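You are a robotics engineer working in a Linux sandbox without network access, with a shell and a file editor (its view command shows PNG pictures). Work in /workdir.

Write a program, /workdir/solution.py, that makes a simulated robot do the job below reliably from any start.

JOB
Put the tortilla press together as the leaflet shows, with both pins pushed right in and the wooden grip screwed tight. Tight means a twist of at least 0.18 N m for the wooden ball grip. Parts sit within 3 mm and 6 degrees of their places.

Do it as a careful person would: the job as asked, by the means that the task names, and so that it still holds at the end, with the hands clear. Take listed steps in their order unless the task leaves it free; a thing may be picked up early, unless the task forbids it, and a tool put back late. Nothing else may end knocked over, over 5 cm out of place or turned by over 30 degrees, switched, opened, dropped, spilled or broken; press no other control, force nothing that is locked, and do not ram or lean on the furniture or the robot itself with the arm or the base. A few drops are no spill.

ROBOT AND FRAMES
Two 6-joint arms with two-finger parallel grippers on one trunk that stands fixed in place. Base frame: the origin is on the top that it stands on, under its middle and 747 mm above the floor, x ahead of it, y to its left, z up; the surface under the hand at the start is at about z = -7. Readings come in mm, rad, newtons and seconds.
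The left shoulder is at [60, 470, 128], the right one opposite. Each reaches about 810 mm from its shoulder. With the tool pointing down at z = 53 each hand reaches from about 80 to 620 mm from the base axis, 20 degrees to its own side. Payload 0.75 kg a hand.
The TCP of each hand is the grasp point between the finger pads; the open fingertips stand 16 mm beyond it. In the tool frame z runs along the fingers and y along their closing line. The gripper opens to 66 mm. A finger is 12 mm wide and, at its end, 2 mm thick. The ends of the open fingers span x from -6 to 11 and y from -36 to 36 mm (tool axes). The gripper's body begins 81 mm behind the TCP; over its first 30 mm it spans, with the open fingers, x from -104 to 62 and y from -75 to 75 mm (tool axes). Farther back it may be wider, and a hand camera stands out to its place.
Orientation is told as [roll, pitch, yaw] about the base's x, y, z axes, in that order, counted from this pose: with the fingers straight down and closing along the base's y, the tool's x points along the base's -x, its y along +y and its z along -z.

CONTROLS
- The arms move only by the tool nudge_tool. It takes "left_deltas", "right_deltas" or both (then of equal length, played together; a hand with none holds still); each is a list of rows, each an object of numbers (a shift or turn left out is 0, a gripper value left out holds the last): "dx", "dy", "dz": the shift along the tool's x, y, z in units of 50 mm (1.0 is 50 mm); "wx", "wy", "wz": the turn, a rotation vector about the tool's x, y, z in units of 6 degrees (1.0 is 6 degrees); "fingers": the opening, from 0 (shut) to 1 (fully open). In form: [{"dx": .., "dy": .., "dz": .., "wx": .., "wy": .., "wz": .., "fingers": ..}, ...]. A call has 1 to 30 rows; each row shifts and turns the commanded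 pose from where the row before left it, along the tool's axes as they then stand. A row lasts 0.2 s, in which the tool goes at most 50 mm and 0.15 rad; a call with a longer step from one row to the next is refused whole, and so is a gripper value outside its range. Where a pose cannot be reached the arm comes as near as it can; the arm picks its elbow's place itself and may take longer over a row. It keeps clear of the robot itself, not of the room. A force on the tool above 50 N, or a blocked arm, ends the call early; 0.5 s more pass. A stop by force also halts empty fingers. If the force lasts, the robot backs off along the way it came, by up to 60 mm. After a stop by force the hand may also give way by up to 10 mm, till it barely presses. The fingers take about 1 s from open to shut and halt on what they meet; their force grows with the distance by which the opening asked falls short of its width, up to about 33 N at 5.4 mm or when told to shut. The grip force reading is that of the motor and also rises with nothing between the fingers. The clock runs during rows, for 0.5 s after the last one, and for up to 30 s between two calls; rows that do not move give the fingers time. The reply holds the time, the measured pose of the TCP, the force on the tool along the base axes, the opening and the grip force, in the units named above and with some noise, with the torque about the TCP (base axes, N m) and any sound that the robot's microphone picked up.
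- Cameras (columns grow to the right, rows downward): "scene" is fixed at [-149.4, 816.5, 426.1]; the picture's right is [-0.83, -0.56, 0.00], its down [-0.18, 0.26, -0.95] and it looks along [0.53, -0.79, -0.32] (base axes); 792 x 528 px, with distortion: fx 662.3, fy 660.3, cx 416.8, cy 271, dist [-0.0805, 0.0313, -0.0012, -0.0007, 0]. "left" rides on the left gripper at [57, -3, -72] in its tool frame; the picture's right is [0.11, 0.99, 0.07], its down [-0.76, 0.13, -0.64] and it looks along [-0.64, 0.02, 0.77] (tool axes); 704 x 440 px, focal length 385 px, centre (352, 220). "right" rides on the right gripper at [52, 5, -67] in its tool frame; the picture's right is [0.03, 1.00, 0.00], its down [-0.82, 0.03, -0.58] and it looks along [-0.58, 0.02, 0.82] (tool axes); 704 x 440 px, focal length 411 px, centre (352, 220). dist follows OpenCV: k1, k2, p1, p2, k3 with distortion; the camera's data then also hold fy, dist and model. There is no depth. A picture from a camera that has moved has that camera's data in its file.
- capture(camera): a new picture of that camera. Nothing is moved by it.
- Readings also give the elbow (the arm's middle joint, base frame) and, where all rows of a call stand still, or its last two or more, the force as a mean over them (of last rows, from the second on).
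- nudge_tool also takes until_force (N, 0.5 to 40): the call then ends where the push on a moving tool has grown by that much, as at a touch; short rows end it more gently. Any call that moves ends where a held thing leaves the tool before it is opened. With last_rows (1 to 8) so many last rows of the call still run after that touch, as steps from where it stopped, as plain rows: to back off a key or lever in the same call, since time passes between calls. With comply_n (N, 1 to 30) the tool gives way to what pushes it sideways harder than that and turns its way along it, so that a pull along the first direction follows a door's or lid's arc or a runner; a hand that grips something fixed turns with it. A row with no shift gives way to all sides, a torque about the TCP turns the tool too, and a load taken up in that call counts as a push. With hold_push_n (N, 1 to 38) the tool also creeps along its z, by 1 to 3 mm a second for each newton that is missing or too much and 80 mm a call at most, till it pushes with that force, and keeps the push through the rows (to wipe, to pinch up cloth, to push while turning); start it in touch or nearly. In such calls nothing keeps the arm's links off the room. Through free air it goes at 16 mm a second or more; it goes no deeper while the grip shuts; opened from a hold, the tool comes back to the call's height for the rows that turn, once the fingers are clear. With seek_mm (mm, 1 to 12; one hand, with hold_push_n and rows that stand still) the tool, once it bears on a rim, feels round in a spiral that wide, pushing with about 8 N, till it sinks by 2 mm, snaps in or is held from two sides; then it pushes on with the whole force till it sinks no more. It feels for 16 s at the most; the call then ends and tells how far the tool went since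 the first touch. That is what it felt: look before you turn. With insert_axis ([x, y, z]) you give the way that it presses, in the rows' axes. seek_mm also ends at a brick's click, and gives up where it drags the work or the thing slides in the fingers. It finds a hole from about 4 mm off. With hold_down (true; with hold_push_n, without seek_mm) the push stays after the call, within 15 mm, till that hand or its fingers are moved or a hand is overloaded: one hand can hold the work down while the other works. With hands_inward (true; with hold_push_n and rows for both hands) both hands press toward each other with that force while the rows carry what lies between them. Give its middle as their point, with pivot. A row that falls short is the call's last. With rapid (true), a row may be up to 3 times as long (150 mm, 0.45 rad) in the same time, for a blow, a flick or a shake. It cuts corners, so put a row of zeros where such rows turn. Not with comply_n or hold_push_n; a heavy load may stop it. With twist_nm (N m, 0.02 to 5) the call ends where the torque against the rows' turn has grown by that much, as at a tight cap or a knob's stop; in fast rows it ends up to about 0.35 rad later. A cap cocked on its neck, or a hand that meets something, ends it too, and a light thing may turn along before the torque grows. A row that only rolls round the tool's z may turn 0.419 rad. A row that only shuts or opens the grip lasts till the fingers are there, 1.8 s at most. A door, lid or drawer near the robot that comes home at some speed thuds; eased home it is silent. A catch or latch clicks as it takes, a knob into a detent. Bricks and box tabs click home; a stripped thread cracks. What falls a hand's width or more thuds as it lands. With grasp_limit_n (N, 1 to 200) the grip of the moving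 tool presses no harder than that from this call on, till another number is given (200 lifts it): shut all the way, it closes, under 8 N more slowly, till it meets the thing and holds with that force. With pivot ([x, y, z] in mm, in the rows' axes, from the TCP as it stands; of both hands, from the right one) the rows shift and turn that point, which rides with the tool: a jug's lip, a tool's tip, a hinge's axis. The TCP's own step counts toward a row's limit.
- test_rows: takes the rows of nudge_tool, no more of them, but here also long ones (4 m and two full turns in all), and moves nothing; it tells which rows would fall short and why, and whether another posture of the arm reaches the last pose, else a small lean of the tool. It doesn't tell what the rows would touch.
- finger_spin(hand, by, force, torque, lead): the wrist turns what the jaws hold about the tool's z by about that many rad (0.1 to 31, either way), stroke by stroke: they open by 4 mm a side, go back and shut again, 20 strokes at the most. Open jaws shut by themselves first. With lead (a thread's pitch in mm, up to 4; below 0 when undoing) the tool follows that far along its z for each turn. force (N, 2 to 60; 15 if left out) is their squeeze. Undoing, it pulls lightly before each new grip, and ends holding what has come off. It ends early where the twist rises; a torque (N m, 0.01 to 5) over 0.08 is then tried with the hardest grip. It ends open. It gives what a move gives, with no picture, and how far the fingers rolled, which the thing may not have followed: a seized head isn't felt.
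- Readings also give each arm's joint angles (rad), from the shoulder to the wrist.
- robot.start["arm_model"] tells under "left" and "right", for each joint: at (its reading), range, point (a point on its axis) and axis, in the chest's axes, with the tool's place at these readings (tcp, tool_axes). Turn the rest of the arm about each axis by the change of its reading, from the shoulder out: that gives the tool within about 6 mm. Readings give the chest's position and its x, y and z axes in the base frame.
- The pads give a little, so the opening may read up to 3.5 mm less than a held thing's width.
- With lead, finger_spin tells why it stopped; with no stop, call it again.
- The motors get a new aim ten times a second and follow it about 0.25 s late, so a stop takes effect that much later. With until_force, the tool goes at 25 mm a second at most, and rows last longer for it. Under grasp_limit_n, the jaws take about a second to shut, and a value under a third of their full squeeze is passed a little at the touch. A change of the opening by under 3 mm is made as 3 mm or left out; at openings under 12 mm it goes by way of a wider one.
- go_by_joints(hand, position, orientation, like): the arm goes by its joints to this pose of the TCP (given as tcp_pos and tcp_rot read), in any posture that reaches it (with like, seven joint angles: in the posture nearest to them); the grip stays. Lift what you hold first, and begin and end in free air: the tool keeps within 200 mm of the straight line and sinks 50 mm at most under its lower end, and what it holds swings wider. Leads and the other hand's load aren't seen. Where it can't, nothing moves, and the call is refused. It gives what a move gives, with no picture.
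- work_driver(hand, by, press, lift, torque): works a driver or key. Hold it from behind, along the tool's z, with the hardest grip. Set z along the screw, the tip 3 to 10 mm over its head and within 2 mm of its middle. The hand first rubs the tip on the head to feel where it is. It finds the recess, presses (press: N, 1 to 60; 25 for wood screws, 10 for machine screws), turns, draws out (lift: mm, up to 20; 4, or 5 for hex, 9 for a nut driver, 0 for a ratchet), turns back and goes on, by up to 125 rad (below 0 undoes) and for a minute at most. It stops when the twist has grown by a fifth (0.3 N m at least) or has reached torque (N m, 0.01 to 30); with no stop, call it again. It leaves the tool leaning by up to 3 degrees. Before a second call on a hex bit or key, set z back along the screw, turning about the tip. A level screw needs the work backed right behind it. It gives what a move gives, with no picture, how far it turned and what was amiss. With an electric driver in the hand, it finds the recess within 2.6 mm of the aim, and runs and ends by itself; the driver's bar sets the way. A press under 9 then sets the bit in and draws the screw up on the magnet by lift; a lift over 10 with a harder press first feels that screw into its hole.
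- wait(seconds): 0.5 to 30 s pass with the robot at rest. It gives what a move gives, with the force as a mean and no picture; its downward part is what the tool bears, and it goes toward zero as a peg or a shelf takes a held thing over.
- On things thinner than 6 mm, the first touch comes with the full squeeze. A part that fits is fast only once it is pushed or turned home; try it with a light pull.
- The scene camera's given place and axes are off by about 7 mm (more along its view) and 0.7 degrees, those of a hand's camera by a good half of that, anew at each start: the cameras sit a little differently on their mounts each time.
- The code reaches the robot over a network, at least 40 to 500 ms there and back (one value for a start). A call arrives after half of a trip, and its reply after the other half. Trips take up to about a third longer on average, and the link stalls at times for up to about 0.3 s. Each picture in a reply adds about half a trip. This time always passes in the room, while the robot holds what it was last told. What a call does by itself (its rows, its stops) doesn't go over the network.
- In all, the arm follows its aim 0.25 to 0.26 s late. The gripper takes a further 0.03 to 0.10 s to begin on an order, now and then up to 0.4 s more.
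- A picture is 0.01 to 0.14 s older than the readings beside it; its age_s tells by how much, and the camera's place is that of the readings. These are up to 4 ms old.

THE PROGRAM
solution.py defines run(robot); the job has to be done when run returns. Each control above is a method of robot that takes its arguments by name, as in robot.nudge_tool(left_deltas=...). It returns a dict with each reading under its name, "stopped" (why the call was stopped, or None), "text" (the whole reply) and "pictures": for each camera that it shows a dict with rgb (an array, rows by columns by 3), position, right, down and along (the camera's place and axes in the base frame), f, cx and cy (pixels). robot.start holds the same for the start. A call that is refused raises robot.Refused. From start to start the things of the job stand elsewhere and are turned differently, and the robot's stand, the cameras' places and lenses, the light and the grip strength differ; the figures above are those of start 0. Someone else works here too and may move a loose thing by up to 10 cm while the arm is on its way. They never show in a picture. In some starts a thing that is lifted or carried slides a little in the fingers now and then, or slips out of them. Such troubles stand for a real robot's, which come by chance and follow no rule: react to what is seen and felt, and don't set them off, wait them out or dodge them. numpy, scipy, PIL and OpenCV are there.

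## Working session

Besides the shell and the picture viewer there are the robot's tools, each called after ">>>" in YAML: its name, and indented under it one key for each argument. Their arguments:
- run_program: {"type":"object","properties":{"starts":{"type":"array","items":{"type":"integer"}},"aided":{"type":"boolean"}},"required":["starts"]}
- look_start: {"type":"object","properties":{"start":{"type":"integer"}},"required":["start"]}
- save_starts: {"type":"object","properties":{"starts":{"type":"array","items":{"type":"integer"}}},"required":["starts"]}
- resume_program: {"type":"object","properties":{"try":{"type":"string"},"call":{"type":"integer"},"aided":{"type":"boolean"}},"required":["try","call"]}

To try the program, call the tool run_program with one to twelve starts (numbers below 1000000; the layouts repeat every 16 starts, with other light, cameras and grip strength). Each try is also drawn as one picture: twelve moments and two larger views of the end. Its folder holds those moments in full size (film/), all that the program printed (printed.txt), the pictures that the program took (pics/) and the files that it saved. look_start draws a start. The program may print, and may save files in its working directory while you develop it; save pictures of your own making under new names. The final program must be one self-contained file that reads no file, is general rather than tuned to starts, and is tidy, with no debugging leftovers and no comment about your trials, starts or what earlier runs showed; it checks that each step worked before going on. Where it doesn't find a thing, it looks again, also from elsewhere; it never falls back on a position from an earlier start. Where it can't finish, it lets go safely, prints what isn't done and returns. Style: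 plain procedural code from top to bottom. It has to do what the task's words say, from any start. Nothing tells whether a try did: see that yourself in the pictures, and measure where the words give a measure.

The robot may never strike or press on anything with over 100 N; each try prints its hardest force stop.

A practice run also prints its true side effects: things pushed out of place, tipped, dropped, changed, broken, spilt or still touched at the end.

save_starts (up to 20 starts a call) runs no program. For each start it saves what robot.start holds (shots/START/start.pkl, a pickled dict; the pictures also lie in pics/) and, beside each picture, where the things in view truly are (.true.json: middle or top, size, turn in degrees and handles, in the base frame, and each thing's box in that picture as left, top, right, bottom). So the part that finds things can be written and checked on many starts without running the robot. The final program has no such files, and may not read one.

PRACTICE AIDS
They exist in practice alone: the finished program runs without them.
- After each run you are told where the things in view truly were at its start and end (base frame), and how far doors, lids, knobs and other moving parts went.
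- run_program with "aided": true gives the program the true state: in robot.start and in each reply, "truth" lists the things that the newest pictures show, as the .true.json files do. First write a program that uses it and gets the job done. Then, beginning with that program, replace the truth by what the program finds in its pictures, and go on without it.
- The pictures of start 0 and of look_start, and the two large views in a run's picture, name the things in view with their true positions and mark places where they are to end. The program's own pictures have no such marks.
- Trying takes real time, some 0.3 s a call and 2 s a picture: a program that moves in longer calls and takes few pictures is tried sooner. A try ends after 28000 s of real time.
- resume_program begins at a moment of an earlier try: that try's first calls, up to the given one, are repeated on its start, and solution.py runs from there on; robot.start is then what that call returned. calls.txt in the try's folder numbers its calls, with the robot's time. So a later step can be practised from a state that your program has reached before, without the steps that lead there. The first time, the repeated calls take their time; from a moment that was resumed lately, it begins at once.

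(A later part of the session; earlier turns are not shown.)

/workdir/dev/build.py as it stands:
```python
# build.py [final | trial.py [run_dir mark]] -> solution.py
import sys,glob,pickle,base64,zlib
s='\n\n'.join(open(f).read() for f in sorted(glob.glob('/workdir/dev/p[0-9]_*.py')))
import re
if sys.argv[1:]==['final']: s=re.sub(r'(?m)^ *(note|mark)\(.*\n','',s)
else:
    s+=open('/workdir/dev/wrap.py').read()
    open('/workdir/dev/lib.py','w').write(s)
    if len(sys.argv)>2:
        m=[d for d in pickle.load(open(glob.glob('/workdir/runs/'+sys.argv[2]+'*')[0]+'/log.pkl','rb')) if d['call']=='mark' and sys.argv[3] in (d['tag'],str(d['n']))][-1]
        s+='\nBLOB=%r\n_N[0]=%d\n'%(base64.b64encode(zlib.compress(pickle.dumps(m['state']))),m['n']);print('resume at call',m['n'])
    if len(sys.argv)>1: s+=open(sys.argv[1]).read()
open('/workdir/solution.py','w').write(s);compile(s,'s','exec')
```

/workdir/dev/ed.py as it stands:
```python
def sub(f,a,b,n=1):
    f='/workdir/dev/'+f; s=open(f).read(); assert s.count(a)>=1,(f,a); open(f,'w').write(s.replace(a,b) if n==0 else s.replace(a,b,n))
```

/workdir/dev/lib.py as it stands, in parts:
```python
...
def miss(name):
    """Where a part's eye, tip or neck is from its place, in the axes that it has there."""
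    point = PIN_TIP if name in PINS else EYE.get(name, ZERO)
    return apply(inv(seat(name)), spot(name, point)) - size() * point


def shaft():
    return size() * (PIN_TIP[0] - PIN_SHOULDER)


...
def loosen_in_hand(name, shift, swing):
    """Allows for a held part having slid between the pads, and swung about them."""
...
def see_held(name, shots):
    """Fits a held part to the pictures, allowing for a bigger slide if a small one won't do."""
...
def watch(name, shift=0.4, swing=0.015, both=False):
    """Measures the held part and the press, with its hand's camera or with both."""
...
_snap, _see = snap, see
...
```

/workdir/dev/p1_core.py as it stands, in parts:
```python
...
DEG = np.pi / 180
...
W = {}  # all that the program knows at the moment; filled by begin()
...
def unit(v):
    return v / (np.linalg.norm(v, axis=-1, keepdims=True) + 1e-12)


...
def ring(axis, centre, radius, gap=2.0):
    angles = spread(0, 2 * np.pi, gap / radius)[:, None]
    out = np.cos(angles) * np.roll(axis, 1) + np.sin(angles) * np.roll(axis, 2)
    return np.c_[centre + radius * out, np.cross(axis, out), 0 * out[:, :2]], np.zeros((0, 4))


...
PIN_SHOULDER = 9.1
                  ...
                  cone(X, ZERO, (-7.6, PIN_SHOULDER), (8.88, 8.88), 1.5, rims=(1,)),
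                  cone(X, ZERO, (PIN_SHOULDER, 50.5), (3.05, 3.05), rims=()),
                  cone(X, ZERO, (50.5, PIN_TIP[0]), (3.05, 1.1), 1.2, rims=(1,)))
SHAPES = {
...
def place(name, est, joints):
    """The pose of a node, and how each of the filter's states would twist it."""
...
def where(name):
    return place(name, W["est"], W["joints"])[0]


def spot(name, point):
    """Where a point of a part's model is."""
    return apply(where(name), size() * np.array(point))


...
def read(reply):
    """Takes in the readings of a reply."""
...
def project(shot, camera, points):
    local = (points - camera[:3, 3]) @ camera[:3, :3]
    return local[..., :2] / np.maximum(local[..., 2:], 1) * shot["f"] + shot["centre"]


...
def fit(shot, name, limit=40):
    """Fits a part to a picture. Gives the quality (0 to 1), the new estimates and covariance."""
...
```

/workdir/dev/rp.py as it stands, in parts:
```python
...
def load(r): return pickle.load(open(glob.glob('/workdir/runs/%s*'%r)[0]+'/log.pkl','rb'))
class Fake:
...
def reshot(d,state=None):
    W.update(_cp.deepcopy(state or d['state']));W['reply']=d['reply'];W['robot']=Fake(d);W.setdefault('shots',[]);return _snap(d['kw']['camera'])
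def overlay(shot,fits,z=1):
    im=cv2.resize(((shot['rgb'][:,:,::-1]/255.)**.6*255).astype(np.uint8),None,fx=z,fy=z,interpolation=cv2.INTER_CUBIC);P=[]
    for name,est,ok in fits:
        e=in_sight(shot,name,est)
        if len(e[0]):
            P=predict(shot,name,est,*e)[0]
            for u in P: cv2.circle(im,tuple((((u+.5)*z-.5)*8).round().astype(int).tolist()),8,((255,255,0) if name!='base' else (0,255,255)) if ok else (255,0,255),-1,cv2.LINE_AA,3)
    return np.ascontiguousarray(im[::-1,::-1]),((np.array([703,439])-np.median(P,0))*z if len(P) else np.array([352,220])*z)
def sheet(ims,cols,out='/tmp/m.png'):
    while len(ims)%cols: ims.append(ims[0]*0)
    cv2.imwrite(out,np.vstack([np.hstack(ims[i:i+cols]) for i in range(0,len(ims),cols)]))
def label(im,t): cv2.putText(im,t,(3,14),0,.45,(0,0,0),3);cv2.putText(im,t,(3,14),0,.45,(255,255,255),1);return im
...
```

```bash
cd /workdir/dev; cat nt.sh; sh nt.sh 039_start53 | cut -c1-170 | head -230
```

```text
# nt.sh run [from to]
awk -v a=${2:-0} -v b=${3:-99999} '{n=substr($1,2)+0} n>=a && n<=b' /workdir/runs/$1*/notes.txt | sed 's/  */ /g;s/\[ /[/g' | cut -c1-130
[18] located base True [0.5 -3.5 -0.3] [0. -0. 1.] [0.45, 0.43]
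[23] located base True [0.1 7.3 0.7] [0. -0. 1.] [0.42, 0.37]
[23] == base known t=73
[27] located plate True [-3.8 -5.3 -0.8] [0. 0. 1.] [0.49, 0.44]
[39] closed on plate 0.20 [0.9 1. 1.7]
[41] == plate held t=108
[47] not seen 47 base 0.00
[52] not seen 52 base 0.00
[63] not seen 63 base 0.00
[63] between [2.4 -0.1 18.5]
[70] not seen 70 base 0.00
[70] between [0.2 0.6 8.4]
[76] lies plate True [0.2 -0.8 0.5] [-0.1 -0.1 -2.1]
[76] == plate t=163
[83] located first pin True [-2.8 6.5 3.8] [-0.2 -0. 1. ] [0.35, 0.27]
[91] located lever True [2.9 6.5 3.7] [-0. -0. 1.] [0.5, 0.56, 0.41, 0.43]
[91] slide [257.6 -51.8 -72.4] 155 ('left', -89, 8, array([197.6, 8.2]), -107) 5
[105] closed on base 1.70 [0.2 1.2 -1. ]
[121] located base True [-0.2 1.5 0. ] [-0. -0. 1.] [0.31, 0.3]
[126] located base True [0.1 1.2 -0.1] [-0. 0. 1.] [0.42, 0.41]
[126] lies plate True [-0.2 0.2 0.6] [0.1 -0.1 -2.2]
[126] slid [197. 10.7 -109. ]
[130] located first pin True [0.2 0.6 -0.2] [-0.2 0. 1. ] [0.36, 0.25]
[140] closed on first pin -1.30 [0.4 -0.3 0.3]
[142] == first pin held t=313
[166] entered [-1.4 -0.6 1.7]
[181] entered [-1.6 0. 0.3]
[196] entered [-0.9 0.9 -0.3]
[212] entered [-1.2 -0.8 0.1]
[227] entered [-2. 0.7 -0.5]
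[243] entered [-1.8 -0.6 -0.5]
[259] entered [-1.4 -0. -0.1]
[272] entered [-0.5 -0.2 -3.1]
[272] == setback t=467
[292] located base True [0.6 2.2 -0. ] [0. 0. 1.] [0.45, 0.4]
[292] lies plate True [0.1 0.2 0.6] [0.1 -0.1 -2.3]
[292] == base known t=507
[296] located first pin True [0.5 5.9 -4.4] [0. -0. 1.] [0.38, 0.28]
[308] closed on first pin -1.30 [1.6 0. 0.5]
[310] == first pin held t=540
[328] entered [4.7 -0.1 1.3]
[330] push [-35.8 -0. 0.5] 11 [205.3 20.2 -99.9]
[332] push [-31.5 -0.1 1. ] 9 [205.5 20.7 -99.9]
[334] push [-27.3 0.1 0.8] 10 [205.3 20.5 -99.8]
[336] push [-23.3 0.2 -0.6] 10 [205.5 20.5 -99.9]
[338] push [-17. 0.1 0.5] 10 [205.6 20.6 -99.7]
[340] push [-11. 0. 0.4] 11 [205.7 20.6 -100. ]
[342] push [-5.4 -0.1 -0.1] 12 [205.7 20.7 -99.8]
[344] push [-2.8 0. -4. ] 14 [206. 21. -99.6]
[346] push [-3.2 -0.4 -2.9] 2 [206.4 22.1 -98.7]
[348] push [-4.3 -0.4 -2.3] -1 [207. 23.8 -97.7]
[348] hold down [-34.1 42.9 29.2] 26
[355] held [-32. 43.5 31.3] [-6.2 14.4 41.4]
[358] push [-5.4 0.2 -2.3] 12 [207.3 24.3 -97.6]
[360] push [-6.3 0. -2.6] 19 [207.4 24.3 -97.6]
[361] ! stopped in row 3 (left hand): the force on the tool passed its limit at 54 N (the readings are from after the stop); the c
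[362] push [-8.4 -0.3 -3.1] -1 [209.2 25.4 -97.5]
[364] push [-9.9 -0.2 -2. ] 7 [209.4 25.6 -97. ]
[366] push [-7. 0.4 1. ] 11 [210.7 28.2 -96.7]
[368] push [-4.9 0.1 0.6] 17 [214. 31.9 -96.3]
[370] push [-4.5 -0.2 0.7] 17 [215.6 35.8 -96. ]
[372] push [-3.2 0. 0.1] 15 [216. 37.1 -95.3]
[374] push [-2.9 -0.4 0.4] 16 [216.7 38.8 -93.6]
[376] push [-2.7 -0.3 0.2] 13 [217.5 39.7 -92.3]
[378] push [-3. -0.7 1. ] 15 [218. 41.7 -91.2]
[387] checked first pin [-0.5 0.2 0.3]
[387] == first pin t=645
[395] located lever True [10.9 15.4 1.5] [-0. -0. 1.] [0.49, 0.57, 0.5, 0.45]
[406] closed on lever 1.00 [1.6 -0.3 1.6]
[408] == lever held t=691
[413] not seen 413 plate 0.05
[416] not seen 416 plate 0.03
[425] not seen 425 plate 0.05
[425] between [-0.5 0. 7.9]
[434] lies lever True [0.2 -0.2 -0.5] [0.9 2. 0.3]
[434] == lever t=728
[440] located second pin True [13.5 16.9 1.4] [-0. 0. 1.] [0.34, 0.4]
[448] blocked (7, 7) [0.1 0. 13.2] [-3.1 -2.8 10.2]
[459] blocked (2.5, 2.5) [-0.1 -0.3 13.5] [-5.2 -4. 15.1]
[468] blocked (-2.5, 9) [0.2 -0.1 13.4] [-4.3 -3.3 13.2]
[479] blocked (9, -2.5) [0.7 -0.2 7.6] [-2.2 -3.5 10.8]
[481] closed on second pin -1.30 [2.6 -6.2 7. ]
[483] == second pin held t=806
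[501] entered [5.7 0.4 0.2]
[503] push [-36.1 0.4 -0.1] 8 [215.8 41.4 -90.7]
[505] push [-35. 1.5 -4.2] 8 [215.5 41.3 -90.6]
[507] push [-34.1 1.5 -3.6] -2 [215.5 42.2 -90.5]
[509] push [-31.2 1.1 -2. ] -1 [215.2 42. -90.6]
[511] push [-29.1 1. -1.6] -2 [215.3 42.3 -90.6]
[513] push [-27. 0.9 -1.7] -2 [215.2 42.6 -90.6]
[515] push [-23.5 0.7 -1.5] 4 [215.7 42.6 -90.6]
[517] push [-20.5 1.3 -0. ] 5 [215.5 43.4 -91.3]
[519] push [-18.6 0.4 -1.4] 5 [215.2 45. -92.6]
[519] hold down [-34.1 -42.9 29.2] 46
[527] held [-32.8 -42.4 29.6] [-2.8 1.9 37.4]
[530] push [-14.3 -0.4 1.1] 6 [215.3 45.7 -92.5]
[532] push [-12.4 -0.1 1.2] 29 [215.3 45.9 -93.1]
[534] push [-12.4 -0.3 0.7] 35 [215.1 46.1 -93.1]
[536] push [-11.7 -0.1 0.1] 35 [215. 46.4 -93.2]
[538] push [-11.2 -0.2 0.1] 35 [215.1 46.7 -93.4]
[540] push [-10.7 -0.1 -0.2] 37 [215. 46.8 -93.6]
[541] ! stopped in row 3 (left hand): the force on the tool passed its limit at 59 N (the readings are from after the stop); the c
[542] push [-11.3 -0.2 -0.1] -2 [215.3 47.6 -93.7]
[544] push [-11.3 -0.2 -0.1] 11 [215.5 47.8 -93.7]
[546] push [-11.2 -0.3 0. ] 15 [215.4 47.7 -93.7]
[548] push [-11. -0.4 0.1] 19 [215.6 47.8 -93.9]
[550] push [-11.2 -0.2 0.5] 19 [216.1 50.1 -94.2]
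[557] == setback t=899
[572] located base True [-0.1 -1.3 -0. ] [0. 0. 1.] [0.31, 0.19]
[572] lies plate True [-0.1 -0.5 0.9] [0.1 -0.3 1.5]
[572] == base known t=939
[580] located lever True [-0.7 -2.3 -1.2] [-0. 0. 1.] [0.38, 0.42, 0.32, 0.38]
[589] closed on lever 1.00 [0.7 0.7 -0.2]
[591] == lever held t=983
[593] ! stopped in row 1 (left hand): the held thing left the tool; the commanded pose is now the measured one
[593] == setback t=986
[606] located base True [-0.6 0.5 0. ] [0. 0. 1.] [0.21, 0.3]
[606] lies plate True [0.4 0.2 0.7] [0.1 -0.3 3.3]
[606] == base known t=1014
[616] located lever True [5.6 -3.1 -31.6] [0.1 -0.1 1. ] [0.34, 0.47, 0.36, 0.26]
[627] closed on lever 1.00 [0.7 -0.2 -1.3]
[629] == lever held t=1069
[641] between [0.7 0.9 11.4]
[652] lies lever True [-1. -0.7 -0.3] [-0.1 0.7 0.4]
[652] == lever t=1098
[658] located second pin True [4.4 2. -14.5] [0.4 -0. 0.9] [0.23, 0.35]
[668] closed on second pin -1.40 [0.5 0.1 -0.1]
[670] == second pin held t=1136
[689] entered [5.9 -0.1 1.6]
[691] push [-34. -0.1 1. ] 11 [219.5 49.1 -94.1]
[693] push [-30.3 0. 1.1] 10 [219.6 49.2 -94.1]
[695] push [-26.3 0. 0.7] 9 [219.5 49. -94. ]
[697] push [-22.4 -0. 1.3] 10 [219.4 49.5 -94. ]
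[699] push [-15.7 -0.1 1.2] 9 [219.5 49.2 -94.2]
[701] push [-10.1 -0. 1.1] 13 [219.4 49.6 -94.2]
[703] push [-4.8 -0.7 3.9] 9 [219.6 49.4 -94.3]
[705] push [-0.7 -0.4 0. ] 14 [219.7 50.7 -94.4]
[707] push [-0.4 -0.4 0.2] 14 [219.9 52. -94.5]
[713] checked second pin [-0.3 -0.2 0.1]
[713] == second pin t=1191
[719] located base True [-1.4 0.5 -0. ] [0. 0. 1.] [0.3, 0.28]
[719] lies plate True [-1. -0. 0.6] [0.1 -0.2 4. ]
[719] lies lever True [-0.7 -0.6 0.4] [-0. 0.9 0.2]
[723] located grip True [30.7 44.1 -0.1] [-0. 0. 1.] [0.52, 0.41]
[727] located grip True [0.1 0. -0.5] [-0. 0. 1.] [0.46, 0.48]
[738] closed on grip -1.20 [0.2 0.1 0.7]
[740] == grip held t=1247
[757] on stud [1.8 1.4 10.3] [-0. -1.9] [-1.5 0.1 31.2]
[770] on stud [-0.2 0.4 4.3] [-0.2 -2.1] [-1.9 0.2 31.2]
[770] == on stud t=1282
[775] stroke True [-0.3 -0.3 4.3] [220.5 53.1 -94.3]
[789] stroke True [-0.5 0.1 3.3] [220.7 53.3 -94.4]
[795] stroke True [-0.5 0.4 2.4] [220.8 53.3 -94.5]
[802] stroke True [-0.5 0.5 1.5] [220.7 53.4 -94.5]
[813] stroke True [-0.7 0.6 0.5] [220.8 53.4 -94.4]
[820] stroke True [-0.9 0.6 -0.3] [220.8 53.5 -94.3]
[823] ! stopped in row 4 (left hand): the torque grew by the amount asked; the commanded pose is now the measured one
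[830] twist 17 0.33 0.08
[833] stroke False [-1.1 0.6 -0.4] [220.9 53.8 -94.4]
[834] == grip t=1413
[841] located base True [-1.4 0.4 0. ] [0. 0. 1.] [0.28, 0.4]
[841] lies plate True [0.8 -0.1 0.6] [0.1 -0.2 3. ]
[841] lies lever True [-0.3 0.5 0.1] [0. 2.1 2.4]
[841] in line plate 6.91
[851] closed on plate 2.60 [0.1 0.4 -0.4]
[852] == setback t=1445
[862] located base True [-1.5 -0.4 0. ] [0. 0. 1.] [0.3, 0.26]
[862] lies plate True [-0.4 -0.1 0.6] [0.1 -0.2 3.5]
[862] not seen 860 lever 0.14
[862] lies lever True [-0.5 0.8 0.2] [-0.1 2.2 -4.6]
[862] == base known t=1466
[868] located base True [0.8 0.3 -0. ] [0. 0. 1.] [0.28, 0.38]
[868] lies plate True [0.2 0.1 0.9] [0.1 -0.1 3.2]
[868] lies lever True [0.2 0.5 0.2] [-0. 2.1 -4.2]
[868] in line plate 6.88
[882] closed on plate 2.80 [0. -0.1 -0.8]
[883] == setback t=1503
[894] located base True [-0.3 -0.1 0. ] [0. 0. 1.] [0.26, 0.39]
[894] lies plate True [0.5 0.1 1. ] [0.1 -0.1 3.2]
[894] lies lever True [0.3 0.4 0.3] [0. 2. -4.1]
[894] == base known t=1526
[898] located base True [0.2 -0.1 0. ] [0. 0. 1.] [0.26, 0.38]
[898] lies plate True [0.4 0.1 1.1] [0.1 -0.1 3.2]
[898] lies lever True [0.4 0.3 0.5] [-0. 1.9 -4.1]
[898] in line plate 7.04
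[910] closed on plate 2.80 [-0.3 0.7 -0.5]
[911] == setback t=1554
[921] located base True [-0.9 -0.4 -0. ] [0. 0. 1.] [0.32, 0.33]
[921] lies plate True [-0.5 -0.1 0.5] [0.1 -0.1 3.6]
[921] lies lever True [-0.5 0.1 0.9] [-0. 2. -4.4]
[921] == base known t=1574
[927] located base True [0.2 -0.2 0. ] [0. 0. 1.] [0.27, 0.38]
[927] lies plate True [0.2 0.1 0.6] [0.1 -0.1 3.2]
[927] lies lever True [0.4 0.1 0.5] [0. 1.9 -4.3]
[927] in line plate 6.84
[943] closed on plate 2.60 [0.8 -2.3 -0.6]
[944] == setback t=1615
[955] located base True [-0.3 0.7 0. ] [0. 0. 1.] [0.28, 0.38]
[955] lies plate True [0.2 -0. 0.8] [0.1 -0.1 3.1]
[955] lies lever True [0.4 0.3 0.4] [0. 1.8 -3.5]
[955] == base known t=1638
[959] located base True [-0. 0.3 -0. ] [0. 0. 1.] [0.28, 0.37]
[959] lies plate True [0.3 0.1 0.9] [0.1 -0.1 3.1]
[959] lies lever True [0.4 0.1 0.3] [0. 1.8 -3.5]
[959] in line plate 6.64
[968] closed on plate 2.40 [0.2 -0.2 0.8]
[981] located base True [-0.6 -0.7 0. ] [0. 0. 1.] [0.31, 0.29]
[981] lies plate True [0.9 0.1 0.8] [0.1 -0. -0.4]
[981] lies lever True [0.4 -0.2 0.1] [0.1 1.7 1. ]
[981] in line plate 0.13
[981] in line lever -2.32
[993] closed on lever 1.40 [-0.9 -1.4 1. ]
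[1003] located base True [0.1 0.6 -0. ] [0. 0. 1.] [0.31, 0.32]
[1003] lies plate True [1.2 0. 0.9] [0.1 -0.1 -0.5]
[1003] lies lever True [-0. 0.2 0.3] [0. 0.4 0.3]
[1003] in line plate 0.09
[1003] in line lever -0.72
[1005] checked first pin [-0.7 0.3 0.4]
[1007] checked second pin [-0.2 0.4 0.2]
[1008] == end t=1733
[1008] cpu 149 s
```

```bash
cd /workdir/dev; cat o_tr.py; python3 o_tr.py 039_start53 140-275 base "first pin" | cut -c1-200; python3 rp.py 3 039_start53:166,181,196,212,227,243,259,272,328
```

```text
from rp import *
L=load(sys.argv[1]);a,b=map(int,sys.argv[2].split('-'))
for d in L:
    if d['call']=='capture' and a<=d['n']<=b:
        print(d['n'],[(t['name'][-4:],t['centre'],t['yaw'],t['tilt'],t['foot_top_z']) for t in d.get('truth') or [] if any(k in t['name'] for k in sys.argv[3:])])
142 [('base', [189.0, 10.0, 37.0], -109.0, 0, [6.0, 68.0])]
147 [('base', [189.0, 10.0, 37.0], -109.0, 0, [6.0, 68.0])]
155 [('base', [189.0, 10.0, 37.0], -109.0, 0, [6.0, 68.0])]
166 [('base', [190.0, 12.0, 37.0], -107.0, 0, [6.0, 68.0])]
170 [('base', [190.0, 12.0, 37.0], -107.0, 0, [6.0, 68.0])]
181 [('base', [191.0, 12.0, 37.0], -107.0, 0, [6.0, 68.0])]
185 [('base', [191.0, 13.0, 37.0], -106.0, 0, [6.0, 68.0])]
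196 [('base', [192.0, 15.0, 37.0], -105.0, 0, [6.0, 68.0])]
201 [('base', [192.0, 15.0, 37.0], -105.0, 0, [6.0, 68.0])]
212 [('base', [193.0, 17.0, 37.0], -103.0, 0, [6.0, 68.0])]
216 [('base', [193.0, 17.0, 37.0], -103.0, 0, [6.0, 68.0])]
227 [('base', [193.0, 17.0, 37.0], -103.0, 0, [6.0, 68.0])]
232 [('base', [193.0, 17.0, 37.0], -103.0, 0, [6.0, 68.0])]
243 [('base', [193.0, 17.0, 37.0], -102.0, 0, [6.0, 68.0])]
249 [('base', [193.0, 17.0, 37.0], -102.0, 0, [6.0, 68.0])]
259 [('base', [195.0, 19.0, 37.0], -100.0, 0, [6.0, 68.0])]
261 [('base', [195.0, 19.0, 37.0], -100.0, 0, [6.0, 68.0])]
272 [('base', [195.0, 20.0, 37.0], -100.0, 0, [6.0, 68.0])]
```

View /tmp/m.png

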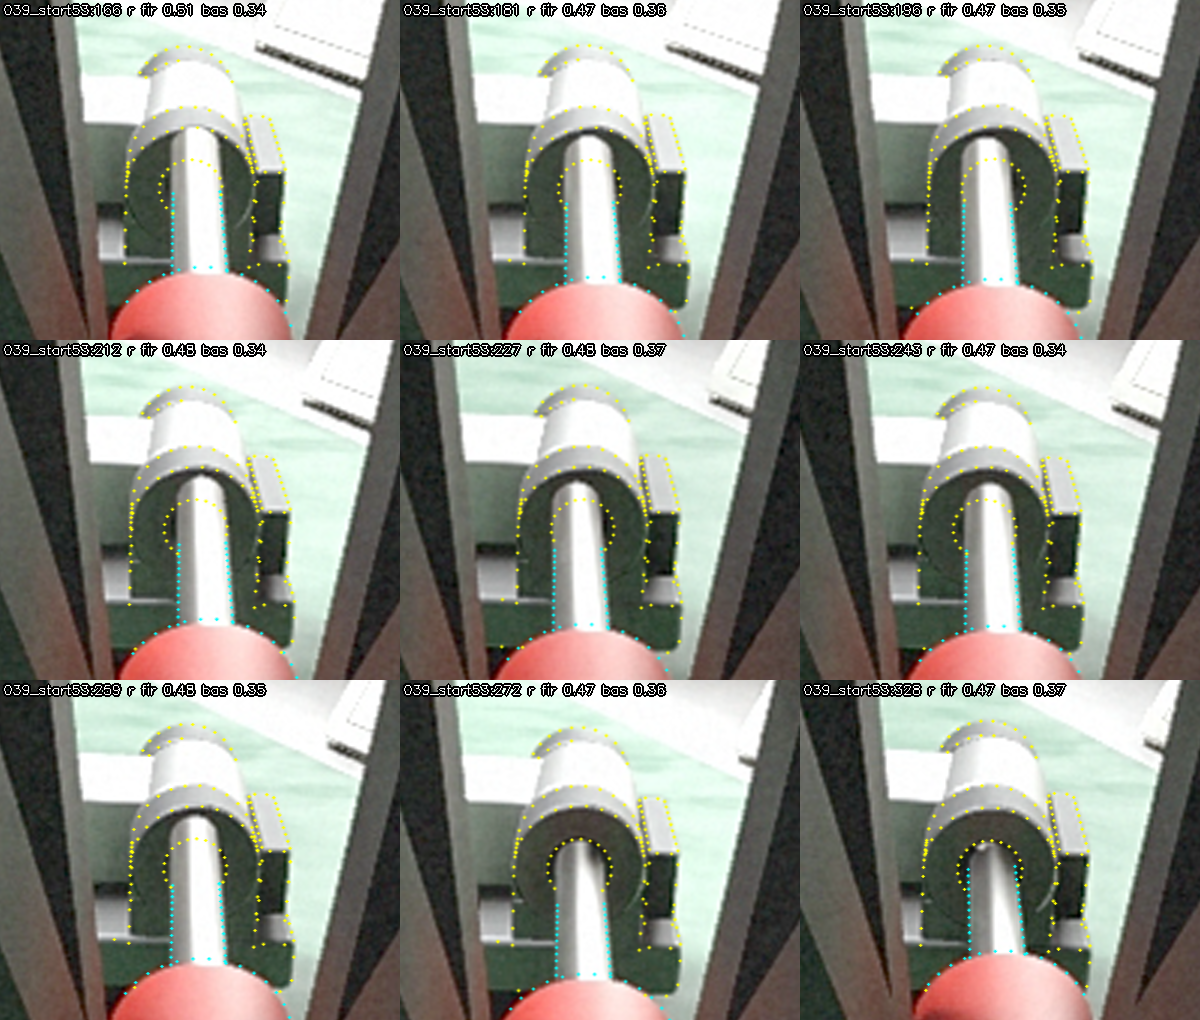

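```bash
cd /workdir/dev; grep -h "entered" ../runs/03[3459]*/notes.txt | wc -l; for r in ../runs/03[3459]*; do echo $r $(grep -h "entered" $r/notes.txt | sed 's/entered//;s/  */ /g;s/\[ /[/g' | tr '\n' ' '); done 2>/dev/null| cut -c9-260; python3 rp.py 4 039_start53:81,83,132,142,147,155,298,310,442
```

```text
64
033_start35 [99] [1.6 4. -0.9] [109] [3.8 0.4 1.4] [160] [4. 0.2 -1. ] [325] [4.4 0.1 0.5] [504] [4.2 0.1 1. ]
033_start36 [216] [3.5 -0.2 1.5] [364] [1.7 0.5 0.9] [377] [3.8 0.3 1.1] [433] [4.4 -0.2 -0.2] [566] [4.2 0.5 1. ]
033_start38 [137] [3.3 0.1 1.6] [239] [3.6 -0.5 0.1]
033_start40 [136] [3.4 0.8 1.1] [391] [3.8 0.4 0.6]
033_start41 [210] [3.8 -0.3 1.4] [349] [3.7 0.7 1.3]
033_start42 [135] [3.3 0.6 1.8] [294] [4.4 -0. -1.3]
034_start45 [139] [3.3 0.3 0.7] [279] [5.7 0.1 0.6] [334] [4.3 0.1 -0.3] [722] [5.3 0.5 1.6]
034_start46 [149] [4.1 -0.1 2.7] [292] [4.4 0.5 0.3]
034_start47 [176] [4.1 -0.4 0.1] [298] [4.5 0.2 -0.3]
035_start51 [142] [3.8 0.2 0.7] [284] [4.3 0.1 1. ]
035_start52 [148] [2.8 0.5 1.1] [271] [3.7 -0.2 0.4] [503] [3.4 -0.7 0.4]
035_start54 [155] [3.1 0.1 1.4] [329] [2.7 0. 1.3] [573] [3.3 0. 0.9]
035_start61 [142] [4.4 -0.1 -0.3] [280] [4. -0.2 0. ]
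039_start48 [141] [3.5 -0.6 1.6] [270] [3.7 -0.8 -0.2]
039_start49 [215] [0.5 -0.3 2.2] [232] [4.9 -0.1 1.2] [423] [4.9 0. 1.1]
039_start50
039_start53 [166] [-1.4 -0.6 1.7] [181] [-1.6 0. 0.3] [196] [-0.9 0.9 -0.3] [212] [-1.2 -0.8 0.1] [227] [-2. 0.7 -0.5] [243] [-1.8 -0.6 -0.5] [259] [-1.4 -0. -0.1] [272] [-0.5 -0.2 -3.1] [328] [4.7 -0.1 1.3] [501] [5.7 0.4 0.2] [689] [5.9 -0.1 1.6]
039_start55 [153] [3.7 0.2 1.5] [292] [3.5 -0.4 1.5]
039_start56 [147] [3.6 -0. 1.1] [375] [3.8 -0.1 -0.4]
039_start57
039_start58 [149] [3.8 -0.2 1.3] [325] [4.7 0.7 1.1]
039_start59 [179] [3.9 -0.3 1.2] [353] [3.6 0.5 1.7]
039_start60 [175] [4.1 -0.3 -1. ] [300] [4.7 -0.1 -1. ]
039_start62
039_start63 [187] [3.4 -0.2 -1.4] [288] [3.6 0.8 0.6]
```

View /tmp/m.png

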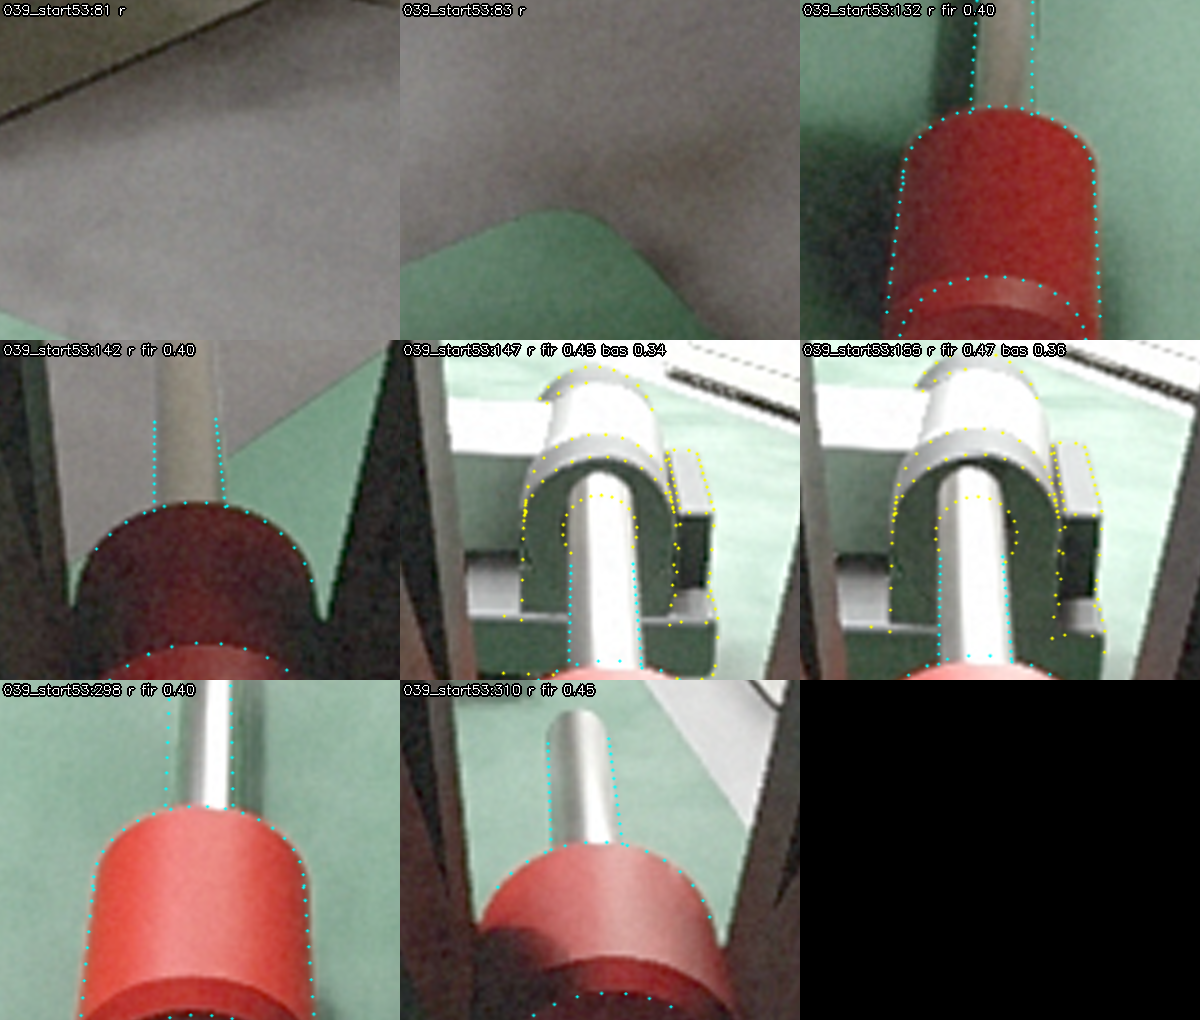

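```bash
cd /workdir/dev; python3 - <<'E'
from ed import sub
sub('p1_core.py','(PIN_SHOULDER, 50.5), (3.05, 3.05), rims=()),','(PIN_SHOULDER, 50.5), (3.05, 3.05), rims=()),\n                  ring(X, 50.5 * X, 3.05, 0.6),')
E
python3 build.py; cat > o_tip.py <<'E'
# replays the pin's held pictures up to entering; shows the last one before the entry
from rp import *
import re
ims=[]
for run in sorted(sum([glob.glob('/workdir/runs/%s*'%a) for a in sys.argv[1:]],[])):
    if not os.path.exists(run+'/log.pkl'): continue
    L=pickle.load(open(run+'/log.pkl','rb'))
    for m in L:
        if m['call']=='mark' and m['tag'].endswith('pin held'):
            name=m['tag'][:-5]
            ds=[d for d in L if d['call']=='capture' and d['n']>=m['n']][:3]
            d=ds[2]
            if not d['fits'] or d['fits'][0]['name']!=name: continue
            s=reshot(d); W['est']=_cp.deepcopy(d['fits'][-1]['est']); old=miss(name)+shaft()*X
            if old[0]>0: continue
            W.update(_cp.deepcopy(d['fits'][0]['before'])); loosen_in_hand(name,1,0.08)
            q=fit(s,name)[0]; _see(s,name); _see(s,'base'); new=miss(name)+shaft()*X
            im,c=overlay(s,[(name,W['est'],True)],4)
            cam=place(s['hand']+' camera',W['est'],s['joints'])[0]; c=(np.array([703,439])-project(s,cam,spot(name,30*X)))*4
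            ims.append(label(cv2.getRectSubPix(im,(180,300),tuple(map(float,c))),'%s:%d %.2f %+.1f'%(run[-2:],d['n'],q,(new-old)[2])))
            print(run[-2:],d['n'],old,new)
sheet(ims[:32],8)
E
python3 o_tip.py 039 035 034
```

```text
45 133 [-5.   0.3  1.4] [-5.1  0.2  0.9]
45 272 [-5.7  0.4  0.7] [-5.7  0.4  0.7]
45 714 [-4.5 -0.3  1.2] [-4.4 -0.5  0.6]
46 139 [-6.1  1.3  0.4] [-6.1  1.3 -0.9]
46 285 [-5.7  1.5  0.5] [-5.7  1.5  0.5]
47 166 [-4.7  1.1  0.4] [-4.8  1.2  0.6]
47 292 [-5.8 -0.9 -0.1] [-5.8 -0.8 -0.2]
51 136 [-6.6 -0.4  0.1] [-6.5 -0.4  0.1]
51 279 [-4.8  0.3  0.2] [-4.9  0.3  0.1]
52 141 [-6.8  0.   1.1] [-7.   0.   0.1]
52 262 [-5.9 -0.4  0.2] [-6.1 -0.3 -0.6]
52 492 [-5.7  0.5  1.6] [-5.8  0.5  1.8]
54 147 [-6.6 -0.6 -1.6] [-7.3 -0.5 -2.7]
54 321 [-7.9 -0.7  0.7] [-8.2 -0.7 -0.3]
54 566 [-6.8  0.4  0.4] [-6.9  0.3 -0.1]
61 135 [-5.5 -0.5 -0.1] [-5.6 -0.5  0. ]
61 273 [-4.9  1.3  1.8] [-5.   1.3  1.4]
48 134 [-5.3  0.1  1.4] [-5.4  0.   1.6]
48 264 [-5.2 -0.8 -0.7] [-5.2 -0.9 -0.6]
49 204 [-7.6  0.3  0.1] [-7.8  0.2 -0.5]
49 416 [-7.1 -0.2  0.9] [-7.1 -0.2  0.9]
53 155 [-5.1  0.6  1.1] [-3.8  1.1  6.9]
53 320 [-6.6 -0.4  1.3] [-6.7 -0.5  0.6]
53 493 [-6.3  0.6  2.5] [-6.1  0.4  2.7]
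53 680 [-7.2  0.1 -0.8] [-7.3  0.2 -1.3]
55 143 [-4.8  0.6  2.4] [-4.8  0.6  2.6]
55 283 [-5.4 -0.9  1.3] [-5.5 -0.9  0.5]
56 141 [-6.5 -0.7  0.1] [-6.6 -0.7 -0. ]
56 367 [-8.  -0.8  1.4] [-7.9 -0.9  1.6]
58 139 [-7.2 -1.5  0.9] [-7.3 -1.6 -0.3]
58 320 [-4.8 -0.6  0.7] [-4.8 -0.6  0.1]
59 173 [-7.  -0.6  1. ] [-7.2 -0.7  0.1]
59 347 [-7.5  0.8  0.3] [-7.7  0.8  0.3]
60 166 [-5.7 -0.6 -0.7] [-5.6 -0.7 -0.6]
60 293 [-7.2 -0.1  0.2] [-7.2 -0.1  0.3]
63 181 [-6.   0.2  0.1] [-6.2  0.2  0.4]
63 282 [-6.5  0.   0.8] [-6.5 -0.1  1. ]
```

View /tmp/m.png

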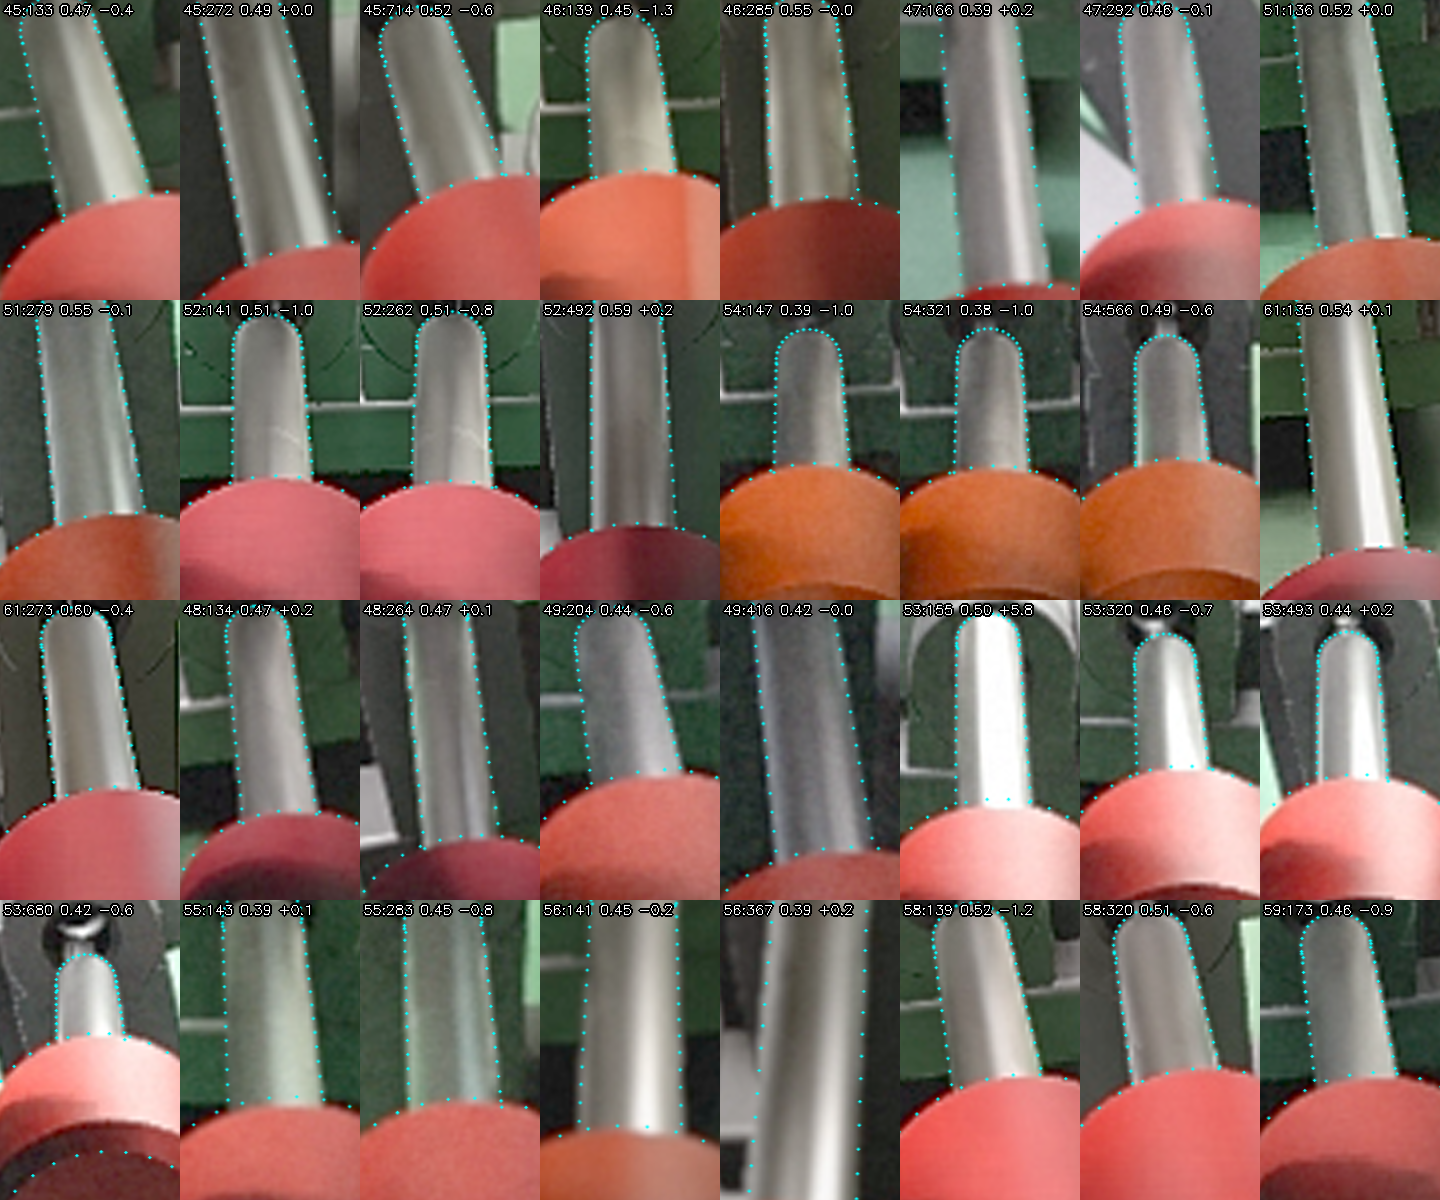

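```bash
cd /workdir/dev; cat > o_tip2.py <<'E'
from rp import *
ims=[]
for run in sorted(sum([glob.glob('/workdir/runs/%s*'%a) for a in sys.argv[1:]],[])):
    if not os.path.exists(run+'/log.pkl'): continue
    L=pickle.load(open(run+'/log.pkl','rb'))
    for m in L:
        if m['call']=='mark' and m['tag'].endswith('pin held'):
          name=m['tag'][:-5]
          for d in [[d for d in L if d['call']=='capture' and d['n']<m['n']][-1],[d for d in L if d['call']=='capture' and d['n']>m['n']][0]]:
            if not d['fits'] or d['fits'][0]['name']!=name: continue
            s=reshot(d); W.update(_cp.deepcopy(d['fits'][0]['before'])); _see(s,name)
            cam=place(s['hand']+' camera',W['est'],s['joints'])[0]
            ang=np.arccos(unit(spot(name,50*X)-cam[:3,3])@where(name)[:3,0])/DEG
            if ang<36: continue
            im,c=overlay(s,[(name,W['est'],True)],7)
            c=(np.array([703,439])-project(s,cam,spot(name,50*X)))*7
            ims.append(label(cv2.getRectSubPix(im,(180,200),tuple(map(float,c))),'%s:%d %d'%(run[-2:],d['n'],ang)))
sheet(ims[:32],8)
E
python3 o_tip2.py 039 035
```

```text
(no output)
```

View /tmp/m.png

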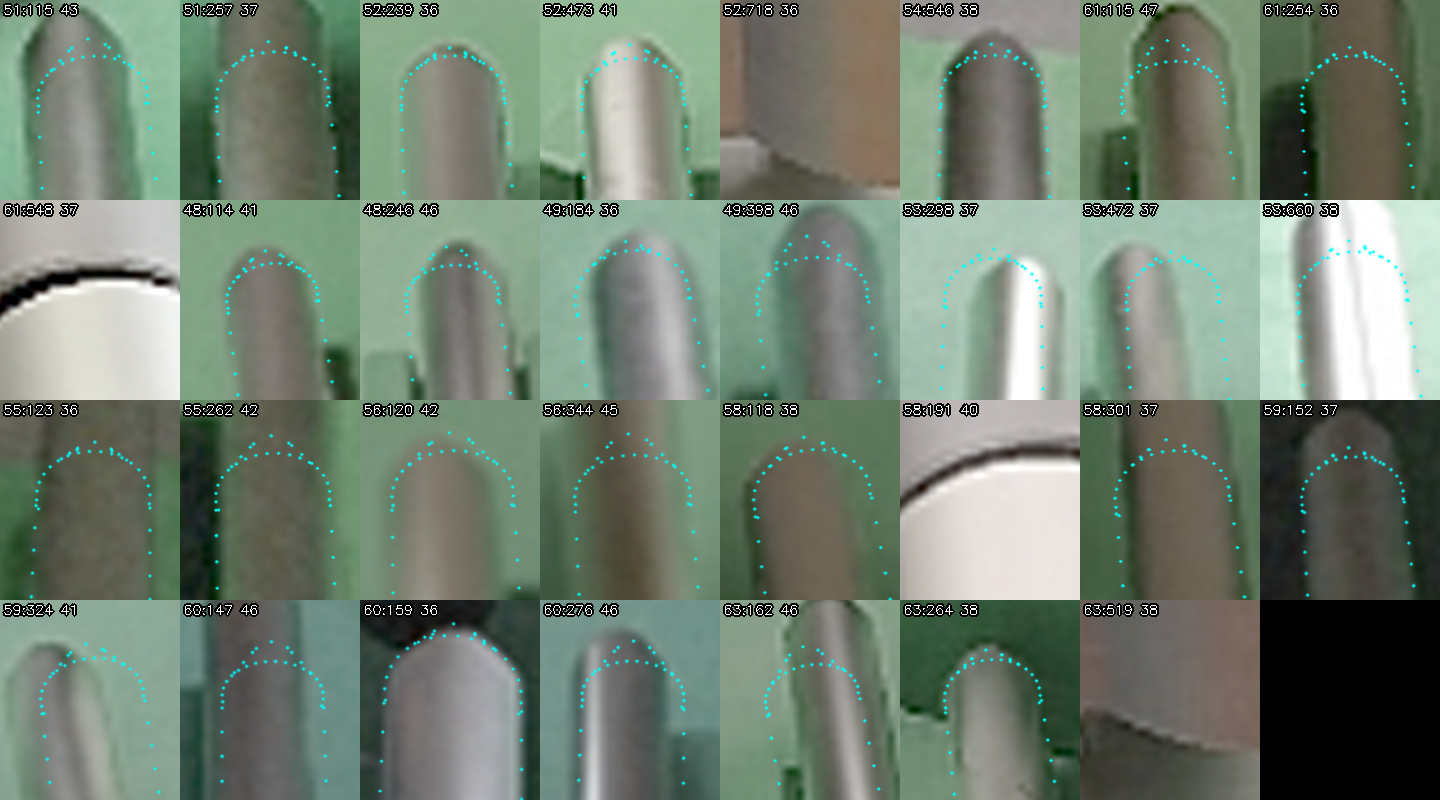

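```bash
cd /workdir/dev; python3 - <<'E'
from ed import sub
sub('p1_core.py','\n                  ring(X, 50.5 * X, 3.05, 0.6),','')
sub('p1_core.py','(3.05, 1.1), 1.2, rims=(1,)))','(3.05, 1.1), 1.0))')
E
python3 build.py; cat > o_tip.py <<'E'
from rp import *
ims=[]
lib.see=_see
for run in sorted(sum([glob.glob('/workdir/runs/%s*'%a) for a in sys.argv[1:]],[])):
    if not os.path.exists(run+'/log.pkl'): continue
    L=pickle.load(open(run+'/log.pkl','rb'))
    for m in L:
        if m['call']=='mark' and m['tag'].endswith('pin held'):
            name=m['tag'][:-5]
            ds=[d for d in L if d['call']=='capture' and d['n']>=m['n']][:4]
            if any(not d['fits'] or d['fits'][0]['name']!=name for d in ds): continue
            out=[]
            for d in ds[1:]:
                reshot(d); W['est']=_cp.deepcopy(d['fits'][-1]['est']); out.append(miss(name)+shaft()*X)
            if out[1][0]>0: continue
            txt='%s %d old %s'%(run[-2:],d['n'],np.array(out)[:,2])
            for sw in (0.015,0.05):
                s=reshot(ds[0]); W.update(_cp.deepcopy(ds[0]['fits'][0]['before'])); see_held(name,[s]); out=[]
                for d,a in zip(ds[1:],((2,.05),(.4,sw),(1.2,.04))):
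                    for e in L:
                        if e['call']=='nudge_tool' and W['reply']['t']<e['t']<d['t']: read(e)
                    W['robot']=Fake(d); lib.snap=_snap; watch(name,*a); out.append(miss(name)+shaft()*X)
                txt+='  %s'%np.array(out)[:,2]
            print(txt,out[-1])
E
python3 o_tip.py 039 035 034
```

```text
Traceback (most recent call last):
  File "/workdir/dev/o_tip.py", line 21, in <module>
    if e['call']=='nudge_tool' and W['reply']['t']<e['t']<d['t']: read(e)
                                                          ~^^^^^
KeyError: 't'
```

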